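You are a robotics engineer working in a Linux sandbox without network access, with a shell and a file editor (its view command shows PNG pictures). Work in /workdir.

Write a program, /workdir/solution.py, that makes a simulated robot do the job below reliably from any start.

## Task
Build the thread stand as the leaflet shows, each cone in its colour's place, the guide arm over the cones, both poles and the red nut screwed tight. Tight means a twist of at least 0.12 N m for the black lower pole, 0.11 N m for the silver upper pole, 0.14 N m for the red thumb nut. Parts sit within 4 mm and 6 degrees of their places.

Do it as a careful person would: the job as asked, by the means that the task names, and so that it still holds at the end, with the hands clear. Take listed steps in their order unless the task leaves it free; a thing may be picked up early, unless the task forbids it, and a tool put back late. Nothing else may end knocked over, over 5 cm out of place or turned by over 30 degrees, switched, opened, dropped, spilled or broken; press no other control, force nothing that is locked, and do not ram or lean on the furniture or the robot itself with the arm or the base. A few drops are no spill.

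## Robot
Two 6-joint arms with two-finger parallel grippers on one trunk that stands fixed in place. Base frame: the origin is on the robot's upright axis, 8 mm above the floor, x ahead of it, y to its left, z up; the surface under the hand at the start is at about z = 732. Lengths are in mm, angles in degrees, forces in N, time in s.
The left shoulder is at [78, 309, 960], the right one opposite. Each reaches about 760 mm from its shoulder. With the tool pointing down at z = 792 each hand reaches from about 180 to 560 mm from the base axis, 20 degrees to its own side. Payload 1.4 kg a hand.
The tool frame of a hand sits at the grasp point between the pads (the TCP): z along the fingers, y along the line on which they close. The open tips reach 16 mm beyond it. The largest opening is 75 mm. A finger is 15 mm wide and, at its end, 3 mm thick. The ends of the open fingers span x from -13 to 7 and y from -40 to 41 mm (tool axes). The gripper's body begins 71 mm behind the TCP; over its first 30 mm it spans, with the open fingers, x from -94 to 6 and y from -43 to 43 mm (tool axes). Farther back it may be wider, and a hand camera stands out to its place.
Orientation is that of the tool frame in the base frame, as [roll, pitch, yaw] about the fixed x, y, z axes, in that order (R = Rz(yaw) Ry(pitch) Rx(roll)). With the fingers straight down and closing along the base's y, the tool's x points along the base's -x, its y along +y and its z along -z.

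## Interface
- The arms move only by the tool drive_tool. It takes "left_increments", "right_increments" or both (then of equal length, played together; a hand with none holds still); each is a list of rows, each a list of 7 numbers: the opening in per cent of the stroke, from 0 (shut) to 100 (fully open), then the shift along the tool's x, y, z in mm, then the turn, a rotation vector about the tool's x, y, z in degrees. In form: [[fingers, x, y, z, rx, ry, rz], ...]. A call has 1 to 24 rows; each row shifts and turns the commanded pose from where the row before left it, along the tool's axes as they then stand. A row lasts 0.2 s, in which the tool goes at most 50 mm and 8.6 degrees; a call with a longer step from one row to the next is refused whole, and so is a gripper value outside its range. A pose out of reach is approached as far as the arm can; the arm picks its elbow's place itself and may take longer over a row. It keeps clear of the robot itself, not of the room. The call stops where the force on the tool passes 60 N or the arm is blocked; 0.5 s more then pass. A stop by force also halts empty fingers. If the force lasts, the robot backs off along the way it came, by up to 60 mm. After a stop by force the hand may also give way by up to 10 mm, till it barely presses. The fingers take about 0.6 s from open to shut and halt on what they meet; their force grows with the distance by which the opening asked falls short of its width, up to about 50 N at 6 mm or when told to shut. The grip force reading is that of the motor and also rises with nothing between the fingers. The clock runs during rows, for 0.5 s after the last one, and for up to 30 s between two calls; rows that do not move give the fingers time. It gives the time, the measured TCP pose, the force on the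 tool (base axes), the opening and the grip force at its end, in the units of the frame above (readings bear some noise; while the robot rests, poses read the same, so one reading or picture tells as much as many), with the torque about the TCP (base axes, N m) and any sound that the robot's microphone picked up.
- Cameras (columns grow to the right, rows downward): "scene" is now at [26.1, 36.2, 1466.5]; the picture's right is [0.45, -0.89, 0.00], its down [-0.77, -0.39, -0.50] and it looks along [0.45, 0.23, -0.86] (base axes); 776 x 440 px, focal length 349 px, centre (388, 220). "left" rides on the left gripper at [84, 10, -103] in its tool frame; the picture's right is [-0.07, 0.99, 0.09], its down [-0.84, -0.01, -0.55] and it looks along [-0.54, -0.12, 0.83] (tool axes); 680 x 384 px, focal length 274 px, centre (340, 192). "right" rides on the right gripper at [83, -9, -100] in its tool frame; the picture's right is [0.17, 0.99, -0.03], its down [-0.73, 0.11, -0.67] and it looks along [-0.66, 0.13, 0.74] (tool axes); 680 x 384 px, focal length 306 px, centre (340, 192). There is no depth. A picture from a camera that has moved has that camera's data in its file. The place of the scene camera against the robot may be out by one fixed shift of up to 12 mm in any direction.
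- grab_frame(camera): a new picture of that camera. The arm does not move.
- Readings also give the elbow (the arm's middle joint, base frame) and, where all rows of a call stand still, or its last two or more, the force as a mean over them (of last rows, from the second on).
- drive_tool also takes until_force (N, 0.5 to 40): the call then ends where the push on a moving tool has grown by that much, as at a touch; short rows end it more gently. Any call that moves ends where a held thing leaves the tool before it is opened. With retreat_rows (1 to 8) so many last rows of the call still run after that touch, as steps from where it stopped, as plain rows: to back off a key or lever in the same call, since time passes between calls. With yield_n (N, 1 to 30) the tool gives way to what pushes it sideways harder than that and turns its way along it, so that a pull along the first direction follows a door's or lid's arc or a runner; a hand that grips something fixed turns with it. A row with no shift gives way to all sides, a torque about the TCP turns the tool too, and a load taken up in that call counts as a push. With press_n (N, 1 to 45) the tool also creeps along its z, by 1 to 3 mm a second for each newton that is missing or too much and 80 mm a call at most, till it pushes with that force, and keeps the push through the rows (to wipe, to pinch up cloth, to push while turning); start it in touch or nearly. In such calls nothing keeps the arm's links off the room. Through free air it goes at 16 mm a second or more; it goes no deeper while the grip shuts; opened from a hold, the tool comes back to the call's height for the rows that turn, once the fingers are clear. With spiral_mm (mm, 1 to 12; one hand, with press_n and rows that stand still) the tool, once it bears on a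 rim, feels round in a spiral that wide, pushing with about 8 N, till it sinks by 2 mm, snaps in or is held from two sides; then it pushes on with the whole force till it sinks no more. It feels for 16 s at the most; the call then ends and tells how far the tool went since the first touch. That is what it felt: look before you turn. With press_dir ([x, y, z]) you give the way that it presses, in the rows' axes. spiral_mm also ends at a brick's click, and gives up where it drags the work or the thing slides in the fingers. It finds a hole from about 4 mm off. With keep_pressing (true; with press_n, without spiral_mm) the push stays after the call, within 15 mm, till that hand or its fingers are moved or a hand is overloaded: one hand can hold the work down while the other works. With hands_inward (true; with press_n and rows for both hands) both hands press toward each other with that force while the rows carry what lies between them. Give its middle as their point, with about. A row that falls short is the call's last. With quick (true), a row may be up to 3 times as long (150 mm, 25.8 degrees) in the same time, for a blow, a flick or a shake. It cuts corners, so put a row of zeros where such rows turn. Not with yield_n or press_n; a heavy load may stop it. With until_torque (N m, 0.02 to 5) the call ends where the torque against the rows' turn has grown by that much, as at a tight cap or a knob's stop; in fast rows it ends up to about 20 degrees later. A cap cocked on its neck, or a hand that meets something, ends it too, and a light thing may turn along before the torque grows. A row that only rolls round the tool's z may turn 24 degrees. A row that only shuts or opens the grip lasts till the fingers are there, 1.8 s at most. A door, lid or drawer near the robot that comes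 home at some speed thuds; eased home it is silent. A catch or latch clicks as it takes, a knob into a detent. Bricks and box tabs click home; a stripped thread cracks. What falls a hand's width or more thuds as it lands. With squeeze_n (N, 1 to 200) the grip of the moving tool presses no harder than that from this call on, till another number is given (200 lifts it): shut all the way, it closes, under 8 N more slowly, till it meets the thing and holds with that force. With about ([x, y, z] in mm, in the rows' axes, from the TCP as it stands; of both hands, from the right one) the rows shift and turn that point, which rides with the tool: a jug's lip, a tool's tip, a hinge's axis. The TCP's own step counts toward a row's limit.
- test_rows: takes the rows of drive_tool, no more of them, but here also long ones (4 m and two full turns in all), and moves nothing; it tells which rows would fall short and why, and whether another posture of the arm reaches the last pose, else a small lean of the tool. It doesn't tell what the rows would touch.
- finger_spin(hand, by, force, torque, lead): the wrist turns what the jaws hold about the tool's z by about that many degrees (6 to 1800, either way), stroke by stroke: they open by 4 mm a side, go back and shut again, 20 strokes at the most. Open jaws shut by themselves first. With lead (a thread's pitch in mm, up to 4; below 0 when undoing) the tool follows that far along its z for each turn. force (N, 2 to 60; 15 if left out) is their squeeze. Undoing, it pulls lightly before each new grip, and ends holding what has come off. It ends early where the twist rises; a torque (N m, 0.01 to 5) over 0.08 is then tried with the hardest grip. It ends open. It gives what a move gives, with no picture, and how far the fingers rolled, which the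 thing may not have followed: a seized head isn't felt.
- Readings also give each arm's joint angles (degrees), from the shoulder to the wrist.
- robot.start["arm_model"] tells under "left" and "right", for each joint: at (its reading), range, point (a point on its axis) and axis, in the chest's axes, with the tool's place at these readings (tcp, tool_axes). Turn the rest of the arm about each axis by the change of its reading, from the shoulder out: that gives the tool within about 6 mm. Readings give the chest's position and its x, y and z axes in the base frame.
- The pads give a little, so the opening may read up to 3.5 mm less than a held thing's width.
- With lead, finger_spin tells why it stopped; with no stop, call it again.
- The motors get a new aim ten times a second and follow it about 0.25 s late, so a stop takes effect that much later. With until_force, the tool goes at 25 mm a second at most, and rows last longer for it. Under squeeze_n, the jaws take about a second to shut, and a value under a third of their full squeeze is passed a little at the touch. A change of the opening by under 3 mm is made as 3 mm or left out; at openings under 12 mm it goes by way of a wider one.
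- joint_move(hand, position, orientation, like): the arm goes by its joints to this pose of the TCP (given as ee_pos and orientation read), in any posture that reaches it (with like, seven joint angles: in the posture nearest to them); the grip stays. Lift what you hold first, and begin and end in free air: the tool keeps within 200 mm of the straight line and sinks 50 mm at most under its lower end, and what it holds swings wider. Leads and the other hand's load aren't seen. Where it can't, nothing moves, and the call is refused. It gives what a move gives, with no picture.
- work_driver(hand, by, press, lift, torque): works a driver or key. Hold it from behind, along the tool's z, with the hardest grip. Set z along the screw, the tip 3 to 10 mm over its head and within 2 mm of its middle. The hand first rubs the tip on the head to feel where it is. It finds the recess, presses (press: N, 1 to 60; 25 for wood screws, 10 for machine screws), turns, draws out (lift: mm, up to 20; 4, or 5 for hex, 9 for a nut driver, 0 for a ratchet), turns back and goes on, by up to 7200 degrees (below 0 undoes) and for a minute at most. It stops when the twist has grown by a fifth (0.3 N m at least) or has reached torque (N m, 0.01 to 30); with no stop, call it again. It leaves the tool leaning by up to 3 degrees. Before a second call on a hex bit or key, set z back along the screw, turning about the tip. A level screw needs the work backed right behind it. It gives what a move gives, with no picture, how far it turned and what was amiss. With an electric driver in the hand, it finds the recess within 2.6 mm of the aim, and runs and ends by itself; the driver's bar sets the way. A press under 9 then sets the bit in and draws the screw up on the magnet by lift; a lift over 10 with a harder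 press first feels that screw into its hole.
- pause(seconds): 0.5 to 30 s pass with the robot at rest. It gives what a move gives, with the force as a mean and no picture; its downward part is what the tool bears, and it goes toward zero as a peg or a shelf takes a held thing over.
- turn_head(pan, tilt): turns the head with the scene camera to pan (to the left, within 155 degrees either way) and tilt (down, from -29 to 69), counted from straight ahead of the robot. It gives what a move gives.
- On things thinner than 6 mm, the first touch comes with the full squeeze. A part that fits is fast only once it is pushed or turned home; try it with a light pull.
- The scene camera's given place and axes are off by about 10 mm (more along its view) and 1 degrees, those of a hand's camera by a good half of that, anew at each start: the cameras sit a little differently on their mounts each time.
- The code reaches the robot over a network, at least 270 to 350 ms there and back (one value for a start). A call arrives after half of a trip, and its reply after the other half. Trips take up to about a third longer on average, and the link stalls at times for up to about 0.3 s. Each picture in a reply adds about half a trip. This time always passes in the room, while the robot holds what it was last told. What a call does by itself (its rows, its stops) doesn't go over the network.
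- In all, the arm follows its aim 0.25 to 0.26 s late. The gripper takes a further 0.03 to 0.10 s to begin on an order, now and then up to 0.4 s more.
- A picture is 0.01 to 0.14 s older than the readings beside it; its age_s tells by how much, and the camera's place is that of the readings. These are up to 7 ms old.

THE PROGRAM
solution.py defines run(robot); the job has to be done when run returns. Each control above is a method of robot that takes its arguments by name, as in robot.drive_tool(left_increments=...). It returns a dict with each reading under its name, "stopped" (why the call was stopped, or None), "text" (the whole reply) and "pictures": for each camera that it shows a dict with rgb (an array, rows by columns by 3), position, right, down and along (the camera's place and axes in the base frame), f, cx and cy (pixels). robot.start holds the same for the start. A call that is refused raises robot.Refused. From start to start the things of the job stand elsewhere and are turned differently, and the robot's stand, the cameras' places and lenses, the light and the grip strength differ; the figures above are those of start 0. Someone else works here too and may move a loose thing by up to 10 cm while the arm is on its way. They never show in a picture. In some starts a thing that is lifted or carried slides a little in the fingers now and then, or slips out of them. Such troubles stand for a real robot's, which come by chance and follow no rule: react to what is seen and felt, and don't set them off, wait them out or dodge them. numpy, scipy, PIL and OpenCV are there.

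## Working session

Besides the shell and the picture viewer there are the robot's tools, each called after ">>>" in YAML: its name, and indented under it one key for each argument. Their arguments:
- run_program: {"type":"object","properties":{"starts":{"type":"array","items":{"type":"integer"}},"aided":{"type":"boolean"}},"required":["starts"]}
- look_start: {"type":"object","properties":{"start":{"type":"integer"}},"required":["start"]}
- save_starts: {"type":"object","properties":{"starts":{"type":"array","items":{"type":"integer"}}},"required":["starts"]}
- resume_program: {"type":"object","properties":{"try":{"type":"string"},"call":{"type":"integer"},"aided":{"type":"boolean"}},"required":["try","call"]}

Start 0 reads:
t: 0.0
left_ee_pos: [277.9, 436.6, 1008.4]
left_orientation: [179.6, 0.0, -179.8]
left_force: [0.2, 0.2, 0.5]
left_ft_torque: [0.03, -0.02, 0.04]
left_finger_gap: 74.9
left_finger_force: 0.1
left_joint angles: [-27.3, 5.2, 0.0, 92.7, 81.9, 90.4, -27.2]
left_elbow: [99.0, 320.1, 1223.2]
right_ee_pos: [347.4, -187.7, 955.9]
right_orientation: [179.6, 0.2, -179.8]
right_force: [-0.8, -0.5, -0.2]
right_ft_torque: [0.0, -0.03, -0.01]
right_finger_gap: 74.9
right_finger_force: 0.1
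right_joint angles: [18.6, 16.9, 0.0, 90.5, 72.2, 89.7, 18.4]
right_elbow: [151.9, -268.8, 1213.0]
chest position: [-0.1, 0.1, 959.9]
chest axes: [[1.0, 0.0, 0.0], [0.0, 1.0, 0.0], [0.0, 0.0, 1.0]]
head pan, tilt: [26.6, 59.7]
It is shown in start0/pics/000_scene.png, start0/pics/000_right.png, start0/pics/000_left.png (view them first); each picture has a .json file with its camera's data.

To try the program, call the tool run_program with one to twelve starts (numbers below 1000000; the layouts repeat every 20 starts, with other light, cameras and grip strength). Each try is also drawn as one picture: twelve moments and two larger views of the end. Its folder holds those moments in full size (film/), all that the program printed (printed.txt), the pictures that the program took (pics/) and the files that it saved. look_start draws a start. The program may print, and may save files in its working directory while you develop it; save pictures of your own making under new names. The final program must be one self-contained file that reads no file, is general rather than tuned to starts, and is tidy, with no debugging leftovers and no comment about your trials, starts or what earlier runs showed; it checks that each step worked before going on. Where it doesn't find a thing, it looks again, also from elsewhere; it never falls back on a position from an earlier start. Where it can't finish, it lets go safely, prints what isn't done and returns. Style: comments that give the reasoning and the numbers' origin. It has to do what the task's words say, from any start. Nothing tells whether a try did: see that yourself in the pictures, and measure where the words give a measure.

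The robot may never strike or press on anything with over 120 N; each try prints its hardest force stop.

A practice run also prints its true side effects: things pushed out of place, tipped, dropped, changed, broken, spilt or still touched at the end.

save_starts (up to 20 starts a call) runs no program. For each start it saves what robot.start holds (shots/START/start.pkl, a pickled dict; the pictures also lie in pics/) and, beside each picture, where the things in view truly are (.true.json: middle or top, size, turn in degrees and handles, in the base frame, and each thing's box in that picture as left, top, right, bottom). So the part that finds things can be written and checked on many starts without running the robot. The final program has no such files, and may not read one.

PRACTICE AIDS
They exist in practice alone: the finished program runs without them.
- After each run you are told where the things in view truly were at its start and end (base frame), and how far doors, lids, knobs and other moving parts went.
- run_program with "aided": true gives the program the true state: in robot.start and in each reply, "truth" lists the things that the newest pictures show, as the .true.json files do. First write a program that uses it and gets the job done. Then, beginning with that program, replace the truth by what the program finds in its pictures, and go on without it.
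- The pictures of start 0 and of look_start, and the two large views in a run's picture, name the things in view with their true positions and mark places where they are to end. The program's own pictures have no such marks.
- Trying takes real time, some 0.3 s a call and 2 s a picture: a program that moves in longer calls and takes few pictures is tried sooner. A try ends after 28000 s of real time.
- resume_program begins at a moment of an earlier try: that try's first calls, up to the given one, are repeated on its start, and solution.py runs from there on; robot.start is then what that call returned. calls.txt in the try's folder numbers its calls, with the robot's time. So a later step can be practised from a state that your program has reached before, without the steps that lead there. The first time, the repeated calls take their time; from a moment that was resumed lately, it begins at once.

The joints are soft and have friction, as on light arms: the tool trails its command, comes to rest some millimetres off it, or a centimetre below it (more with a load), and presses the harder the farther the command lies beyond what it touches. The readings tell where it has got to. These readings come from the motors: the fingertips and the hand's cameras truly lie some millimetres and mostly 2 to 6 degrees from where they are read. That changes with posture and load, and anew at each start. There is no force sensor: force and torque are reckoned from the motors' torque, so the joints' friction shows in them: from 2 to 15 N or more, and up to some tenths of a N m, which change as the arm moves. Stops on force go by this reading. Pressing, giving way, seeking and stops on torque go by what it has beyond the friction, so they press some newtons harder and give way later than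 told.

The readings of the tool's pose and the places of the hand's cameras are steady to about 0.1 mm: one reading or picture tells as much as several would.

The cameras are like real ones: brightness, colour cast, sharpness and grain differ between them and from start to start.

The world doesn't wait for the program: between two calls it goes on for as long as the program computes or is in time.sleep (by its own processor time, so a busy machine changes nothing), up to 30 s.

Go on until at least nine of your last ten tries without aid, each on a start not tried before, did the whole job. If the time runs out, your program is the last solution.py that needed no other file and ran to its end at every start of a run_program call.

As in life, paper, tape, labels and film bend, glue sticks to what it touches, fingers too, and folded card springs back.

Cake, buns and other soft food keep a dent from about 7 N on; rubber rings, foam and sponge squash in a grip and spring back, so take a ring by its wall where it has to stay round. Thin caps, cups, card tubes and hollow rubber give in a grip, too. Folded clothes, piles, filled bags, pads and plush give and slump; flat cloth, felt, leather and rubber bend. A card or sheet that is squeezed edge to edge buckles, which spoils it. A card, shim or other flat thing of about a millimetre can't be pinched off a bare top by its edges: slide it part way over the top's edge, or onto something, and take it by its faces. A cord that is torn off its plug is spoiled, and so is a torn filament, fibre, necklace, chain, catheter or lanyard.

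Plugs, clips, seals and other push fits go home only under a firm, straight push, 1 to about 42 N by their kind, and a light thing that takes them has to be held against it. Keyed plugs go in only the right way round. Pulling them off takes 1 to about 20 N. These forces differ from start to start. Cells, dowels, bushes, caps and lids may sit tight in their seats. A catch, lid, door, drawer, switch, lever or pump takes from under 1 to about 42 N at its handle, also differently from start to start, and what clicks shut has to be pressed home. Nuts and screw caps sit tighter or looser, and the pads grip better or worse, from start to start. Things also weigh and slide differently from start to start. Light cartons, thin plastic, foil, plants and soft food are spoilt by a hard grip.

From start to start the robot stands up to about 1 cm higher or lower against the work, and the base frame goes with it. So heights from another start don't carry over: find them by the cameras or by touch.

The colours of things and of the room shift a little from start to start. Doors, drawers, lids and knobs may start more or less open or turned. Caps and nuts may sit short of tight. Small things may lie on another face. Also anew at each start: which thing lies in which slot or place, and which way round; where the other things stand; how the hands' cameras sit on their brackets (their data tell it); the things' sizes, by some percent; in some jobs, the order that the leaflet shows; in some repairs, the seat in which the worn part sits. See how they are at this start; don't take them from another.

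```bash
cd /workdir; ls -laR . | head -50; for f in start0/pics/*.json; do echo $f; cat $f; echo; done; nproc; free -g; python3 -c "import cv2, scipy, numpy; print(cv2.__version__, scipy.__version__, numpy.__version__)"; pip list 2>/dev/null | head -80
```

```text
.:
total 16
drwxr-xr-x  4 agent agent 4096 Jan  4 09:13 .
drwxr-xr-x 22 root  root  4096 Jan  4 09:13 ..
drwxr-xr-x  2 agent agent 4096 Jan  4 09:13 pics
drwxr-xr-x  3 agent agent 4096 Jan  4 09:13 start0

./pics:
total 8
drwxr-xr-x 2 agent agent 4096 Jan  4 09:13 .
drwxr-xr-x 4 agent agent 4096 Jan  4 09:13 ..

./start0:
total 12
drwxr-xr-x 3 agent agent 4096 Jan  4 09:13 .
drwxr-xr-x 4 agent agent 4096 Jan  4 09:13 ..
drwxr-xr-x 2 agent agent 4096 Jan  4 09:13 pics

./start0/pics:
total 1356
drwxr-xr-x 2 agent agent   4096 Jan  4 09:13 .
drwxr-xr-x 3 agent agent   4096 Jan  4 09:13 ..
-rw-r--r-- 1 agent agent    196 Jan  1  1970 000_left.json
-rw-r--r-- 1 agent agent 405077 Jan  1  1970 000_left.png
-rw-r--r-- 1 agent agent    196 Jan  1  1970 000_right.json
-rw-r--r-- 1 agent agent 410380 Jan  1  1970 000_right.png
-rw-r--r-- 1 agent agent    193 Jan  1  1970 000_scene.json
-rw-r--r-- 1 agent agent 544860 Jan  1  1970 000_scene.png
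start0/pics/000_left.json
{"position": [193.6, 445.6, 1110.9], "right": [0.0674, 0.994, -0.0871], "down": [0.8358, -0.0086, 0.549], "along": [0.5449, -0.1098, -0.8313], "f": 274.5, "cx": 340.0, "cy": 192.0, "age_s": 0.027}
start0/pics/000_right.json
{"position": [263.6, -198.0, 1054.8], "right": [-0.1701, 0.9849, 0.0307], "down": [0.7291, 0.1049, 0.6763], "along": [0.663, 0.1375, -0.7359], "f": 306.1, "cx": 340.0, "cy": 192.0, "age_s": 0.051}
start0/pics/000_scene.json
{"position": [26.1, 36.2, 1466.5], "right": [0.4484, -0.8938, 0.0], "down": [-0.7718, -0.3872, -0.5044], "along": [0.4508, 0.2262, -0.8635], "f": 349.2, "cx": 388.0, "cy": 220.0, "age_s": 0.04}
2
               total        used        free      shared  buff/cache   available
Mem:               3           0           3           0           0           3
Swap:              0           0           0
4.12.0 1.16.1 2.3.5
```

View /workdir/start0/pics/000_scene.png

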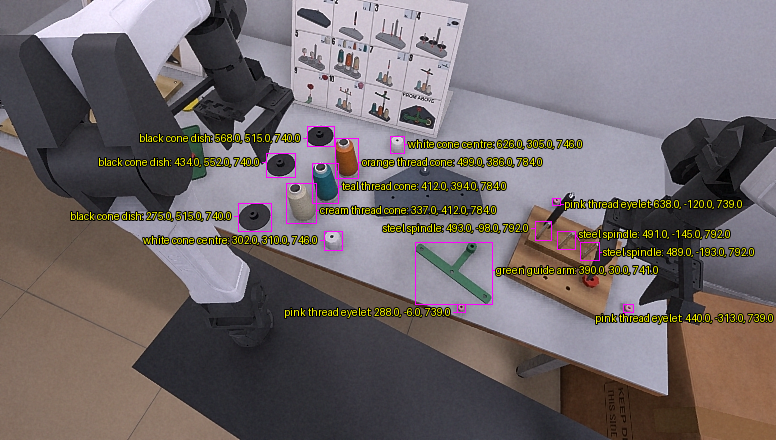

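View /workdir/start0/pics/000_right.png

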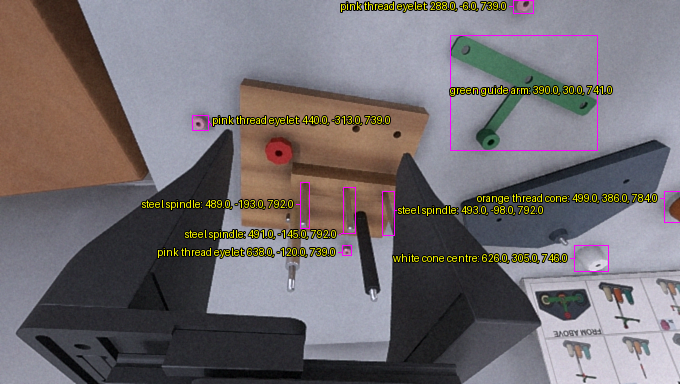

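View /workdir/start0/pics/000_left.png

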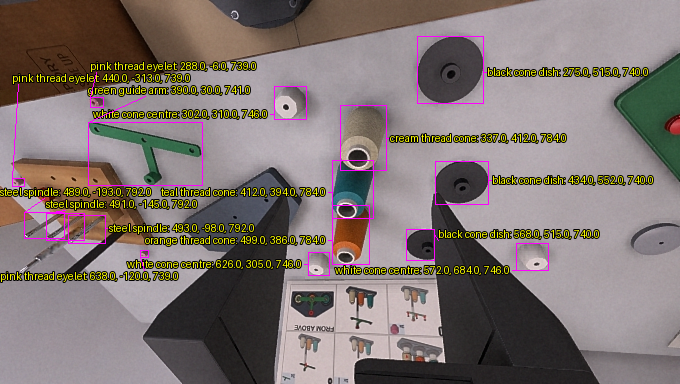

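>>> save_starts:
  starts: [0,1,2,3,4,5,6,7,8,9,10,11,12,13,14,15,16,17,18,19]

```text
shots/0: start.pkl, pics/000_scene.true.json, pics/000_right.true.json, pics/000_left.true.json
shots/1: start.pkl, pics/000_scene.true.json, pics/000_right.true.json, pics/000_left.true.json
shots/2: start.pkl, pics/000_scene.true.json, pics/000_right.true.json, pics/000_left.true.json
shots/3: start.pkl, pics/000_scene.true.json, pics/000_right.true.json, pics/000_left.true.json
shots/4: start.pkl, pics/000_scene.true.json, pics/000_right.true.json, pics/000_left.true.json
shots/5: start.pkl, pics/000_scene.true.json, pics/000_right.true.json, pics/000_left.true.json
shots/6: start.pkl, pics/000_scene.true.json, pics/000_right.true.json, pics/000_left.true.json
shots/7: start.pkl, pics/000_scene.true.json, pics/000_right.true.json, pics/000_left.true.json
shots/8: start.pkl, pics/000_scene.true.json, pics/000_right.true.json, pics/000_left.true.json
shots/9: start.pkl, pics/000_scene.true.json, pics/000_right.true.json, pics/000_left.true.json
shots/10: start.pkl, pics/000_scene.true.json, pics/000_right.true.json, pics/000_left.true.json
shots/11: start.pkl, pics/000_scene.true.json, pics/000_right.true.json, pics/000_left.true.json
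shots/12: start.pkl, pics/000_scene.true.json, pics/000_right.true.json, pics/000_left.true.json
shots/13: start.pkl, pics/000_scene.true.json, pics/000_right.true.json, pics/000_left.true.json
shots/14: start.pkl, pics/000_scene.true.json, pics/000_right.true.json, pics/000_left.true.json
shots/15: start.pkl, pics/000_scene.true.json, pics/000_right.true.json, pics/000_left.true.json
shots/16: start.pkl, pics/000_scene.true.json, pics/000_right.true.json, pics/000_left.true.json
shots/17: start.pkl, pics/000_scene.true.json, pics/000_right.true.json, pics/000_left.true.json
shots/18: start.pkl, pics/000_scene.true.json, pics/000_right.true.json, pics/000_left.true.json
shots/19: start.pkl, pics/000_scene.true.json, pics/000_right.true.json, pics/000_left.true.json
```

```bash
cd /workdir; ls -la shots/0 shots/0/pics; cat shots/0/pics/000_scene.true.json; echo; python3 -c "
import pickle
s=pickle.load(open('shots/0/start.pkl','rb'))
for k,v in s.items():
    if k=='pictures':
        for c,p in v.items(): print(c,{a:(b if a!='rgb' else b.shape) for a,b in p.items()})
    else: print(k,':',v)
"
```

```text
shots/0:
total 2548
drwxr-xr-x  3 agent agent    4096 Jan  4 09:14 .
drwxr-xr-x 22 agent agent    4096 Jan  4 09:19 ..
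drwxr-xr-x  2 agent agent    4096 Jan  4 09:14 pics
-rw-r--r--  1 agent agent 2595727 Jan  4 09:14 start.pkl

shots/0/pics:
total 1364
drwxr-xr-x 2 agent agent   4096 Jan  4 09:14 .
drwxr-xr-x 3 agent agent   4096 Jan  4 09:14 ..
-rw-r--r-- 1 agent agent    196 Jan  1  1970 000_left.json
-rw-r--r-- 1 agent agent 396969 Jan  1  1970 000_left.png
-rw-r--r-- 1 agent agent   2816 Jan  1  1970 000_left.true.json
-rw-r--r-- 1 agent agent    196 Jan  1  1970 000_right.json
-rw-r--r-- 1 agent agent 420379 Jan  1  1970 000_right.png
-rw-r--r-- 1 agent agent   2621 Jan  1  1970 000_right.true.json
-rw-r--r-- 1 agent agent    193 Jan  1  1970 000_scene.json
-rw-r--r-- 1 agent agent 544742 Jan  1  1970 000_scene.png
-rw-r--r-- 1 agent agent   2799 Jan  1  1970 000_scene.true.json
{"time_s": 0.0, "things": [{"name": "steel spindle", "centre": [493.0, -98.0, 792.0], "size": [8.0, 8.0, 105.0], "yaw": -142.0, "tilt": 0, "foot_top_z": [739.0, 845.0], "box": [535, 221, 551, 240]}, {"name": "black cone dish", "centre": [275.0, 515.0, 740.0], "size": [75.0, 75.0, 17.0], "yaw": 13.0, "tilt": 0, "foot_top_z": [732.0, 749.0], "box": [238, 203, 271, 231]}, {"name": "white cone centre", "centre": [302.0, 310.0, 746.0], "size": [41.0, 41.0, 29.0], "yaw": 131.0, "tilt": 0, "foot_top_z": [732.0, 760.0], "box": [324, 231, 342, 250]}, {"name": "teal thread cone", "centre": [412.0, 394.0, 784.0], "size": [55.0, 55.0, 105.0], "yaw": -138.0, "tilt": 0, "foot_top_z": [732.0, 837.0], "box": [312, 163, 338, 203]}, {"name": "steel spindle", "centre": [491.0, -145.0, 792.0], "size": [8.0, 8.0, 105.0], "yaw": 8.0, "tilt": 0, "foot_top_z": [739.0, 845.0], "box": [557, 231, 575, 249]}, {"name": "black cone dish", "centre": [434.0, 552.0, 740.0], "size": [75.0, 75.0, 17.0], "yaw": -176.0, "tilt": 0, "foot_top_z":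 [732.0, 749.0], "box": [266, 153, 295, 177]}, {"name": "white cone centre", "centre": [626.0, 305.0, 746.0], "size": [41.0, 41.0, 29.0], "yaw": 83.0, "tilt": 0, "foot_top_z": [732.0, 760.0], "box": [390, 136, 404, 153]}, {"name": "orange thread cone", "centre": [499.0, 386.0, 784.0], "size": [55.0, 55.0, 105.0], "yaw": 168.0, "tilt": 0, "foot_top_z": [732.0, 837.0], "box": [335, 138, 358, 178]}, {"name": "steel spindle", "centre": [489.0, -193.0, 792.0], "size": [8.0, 8.0, 105.0], "yaw": -153.0, "tilt": 0, "foot_top_z": [739.0, 845.0], "box": [580, 242, 599, 260]}, {"name": "black cone dish", "centre": [568.0, 515.0, 740.0], "size": [75.0, 75.0, 17.0], "yaw": 115.0, "tilt": 0, "foot_top_z": [732.0, 749.0], "box": [307, 126, 334, 146]}, {"name": "white cone centre", "centre": [572.0, 684.0, 746.0], "size": [41.0, 41.0, 29.0], "yaw": 36.0, "tilt": 0, "foot_top_z": [732.0, 760.0]}, {"name": "cream thread cone", "centre": [337.0, 412.0, 784.0], "size": [55.0, 55.0, 105.0], "yaw": -96.0, "tilt": 0, "foot_top_z": [732.0, 837.0], "box": [286, 183, 316, 223]}, {"name": "green guide arm", "centre": [390.0, 30.0, 741.0], "size": [195.0, 95.0, 19.0], "yaw": -104.0, "tilt": 0, "foot_top_z": [732.0, 751.0], "box": [415, 242, 492, 304]}, {"name": "pink thread eyelet", "centre": [638.0, -120.0, 739.0], "size": [14.0, 14.0, 14.0], "yaw": 45.0, "tilt": 0, "foot_top_z": [732.0, 746.0], "box": [552, 198, 560, 205]}, {"name": "pink thread eyelet", "centre": [440.0, -313.0, 739.0], "size": [14.0, 14.0, 14.0], "yaw": -61.0, "tilt": 0, "foot_top_z": [732.0, 746.0], "box": [623, 304, 633, 312]}, {"name": "pink thread eyelet", "centre": [288.0, -6.0, 739.0], "size": [14.0, 14.0, 14.0], "yaw": 115.0, "tilt": 0, "foot_top_z": [732.0, 746.0], "box": [457, 304, 465, 312]}]}
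stopped : None
text : t: 0.0
left_ee_pos: [277.9, 436.6, 1008.4]
left_orientation: [179.6, 0.0, -179.8]
left_force: [0.2, 0.2, 0.5]
left_ft_torque: [0.03, -0.02, 0.04]
left_finger_gap: 74.9
left_finger_force: 0.1
left_joint angles: [-27.3, 5.2, 0.0, 92.7, 81.9, 90.4, -27.2]
left_elbow: [99.0, 320.1, 1223.2]
right_ee_pos: [347.4, -187.7, 955.9]
right_orientation: [179.6, 0.2, -179.8]
right_force: [-0.8, -0.5, -0.2]
right_ft_torque: [0.0, -0.03, -0.01]
right_finger_gap: 74.9
right_finger_force: 0.1
right_joint angles: [18.6, 16.9, 0.0, 90.5, 72.2, 89.7, 18.4]
right_elbow: [151.9, -268.8, 1213.0]
chest position: [-0.1, 0.1, 959.9]
chest axes: [[1.0, 0.0, 0.0], [0.0, 1.0, 0.0], [0.0, 0.0, 1.0]]
head pan, tilt: [26.6, 59.7]
t : 0.0
left_ee_pos : [277.9, 436.6, 1008.4]
left_orientation : [179.6, 0.0, -179.8]
left_force : [0.2, 0.2, 0.5]
left_ft_torque : [0.03, -0.02, 0.04]
left_finger_gap : 74.9
left_finger_force : 0.1
left_joint angles : [-27.3, 5.2, 0.0, 92.7, 81.9, 90.4, -27.2]
left_elbow : [99.0, 320.1, 1223.2]
right_ee_pos : [347.4, -187.7, 955.9]
right_orientation : [179.6, 0.2, -179.8]
right_force : [-0.8, -0.5, -0.2]
right_ft_torque : [0.0, -0.03, -0.01]
right_finger_gap : 74.9
right_finger_force : 0.1
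right_joint angles : [18.6, 16.9, 0.0, 90.5, 72.2, 89.7, 18.4]
right_elbow : [151.9, -268.8, 1213.0]
chest position : [-0.1, 0.1, 959.9]
chest axes : [[1.0, 0.0, 0.0], [0.0, 1.0, 0.0], [0.0, 0.0, 1.0]]
head pan, tilt : [26.6, 59.7]
scene {'position': array([  26.1,   36.2, 1466.5]), 'right': array([ 0.4484, -0.8938,  0.    ]), 'down': array([-0.7718, -0.3872, -0.5044]), 'along': array([ 0.4508,  0.2262, -0.8635]), 'f': 349.2, 'cx': 388.0, 'cy': 220.0, 'age_s': 0.04, 'rgb': (440, 776, 3)}
right {'position': array([ 263.6, -198. , 1054.8]), 'right': array([-0.1701,  0.9849,  0.0307]), 'down': array([0.7291, 0.1049, 0.6763]), 'along': array([ 0.663 ,  0.1375, -0.7359]), 'f': 306.1, 'cx': 340.0, 'cy': 192.0, 'age_s': 0.051, 'rgb': (384, 680, 3)}
left {'position': array([ 193.6,  445.6, 1110.9]), 'right': array([ 0.0674,  0.994 , -0.0871]), 'down': array([ 0.8358, -0.0086,  0.549 ]), 'along': array([ 0.5449, -0.1098, -0.8313]), 'f': 274.5, 'cx': 340.0, 'cy': 192.0, 'age_s': 0.027, 'rgb': (384, 680, 3)}
arm_model : {'left': {'at': [-27.34, 5.18, 0.0, 92.73, 81.91, 90.4, -27.16], 'range': [[-148.0, 173.0], [-88.0, 118.0], [0.0, 0.0], [2.0, 175.0], [-88.0, 88.0], [2.0, 178.0], [-118.0, 118.0]], 'point': [[60.0, 300.0, -40.9], [77.8, 309.2, 0.0], [77.8, 309.2, 0.0], [99.0, 320.1, 262.9], [321.9, 435.3, 288.6], [357.1, 453.6, 214.8], [322.0, 435.7, 179.3]], 'axis': [[0.0, 0.0, -1.0], [-0.4592, 0.8883, 0.0], [0.0, 0.0, 0.0], [-0.4592, 0.8883, 0.0], [-0.4592, 0.8883, 0.0], [0.8883, 0.4592, 0.0032], [0.0004, -0.0077, 1.0]], 'slides': [False, False, False, False, False, False, False], 'tcp': [278.0, 436.6, 48.3], 'tool_axes': [[-1.0, -0.0031, 0.0004], [-0.0031, 1.0, 0.0077], [-0.0004, 0.0077, -1.0]]}, 'right': {'at': [18.58, 16.9, 0.0, 90.54, 72.24, 89.66, 18.35], 'range': [[-148.0, 173.0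], [-88.0, 118.0], [0.0, 0.0], [2.0, 175.0], [-88.0, 88.0], [2.0, 178.0], [-118.0, 118.0]], 'point': [[60.0, -300.0, -40.9], [78.9, -293.6, 0.0], [78.9, -293.6, 0.0], [151.7, -269.1, 252.6], [390.3, -188.9, 236.4], [428.1, -176.3, 162.6], [390.8, -188.6, 127.1]], 'axis': [[0.0, 0.0, 1.0], [-0.3186, 0.9479, 0.0], [0.0, 0.0, 0.0], [-0.3186, 0.9479, 0.0], [-0.3186, 0.9479, 0.0], [-0.9479, -0.3186, -0.0055], [0.0033, 0.0075, -1.0]], 'slides': [False, False, False, False, False, False, False], 'tcp': [347.3, -187.8, -4.1], 'tool_axes': [[-1.0, -0.0039, -0.0034], [-0.004, 1.0, 0.0075], [0.0033, 0.0075, -1.0]]}}
```

View /workdir/shots/0/pics/000_scene.png

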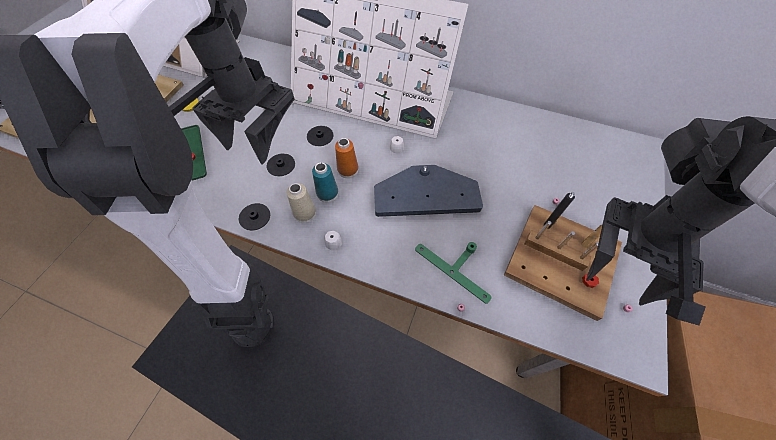

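```bash
cd /workdir; mkdir -p v; python3 -c "
import cv2, numpy as np
im=cv2.imread('shots/0/pics/000_scene.png')
cv2.imwrite('v/a.png',cv2.resize(im[0:145,280:480],None,fx=7,fy=7,interpolation=cv2.INTER_CUBIC))
for k in range(0,20,4):
    ims=[cv2.imread(f'shots/{i}/pics/000_scene.png') for i in range(k,k+4)]
    cv2.imwrite(f'v/m{k}.png',np.vstack([np.hstack(ims[:2]),np.hstack(ims[2:])]))
"
```

```text
(no output)
```

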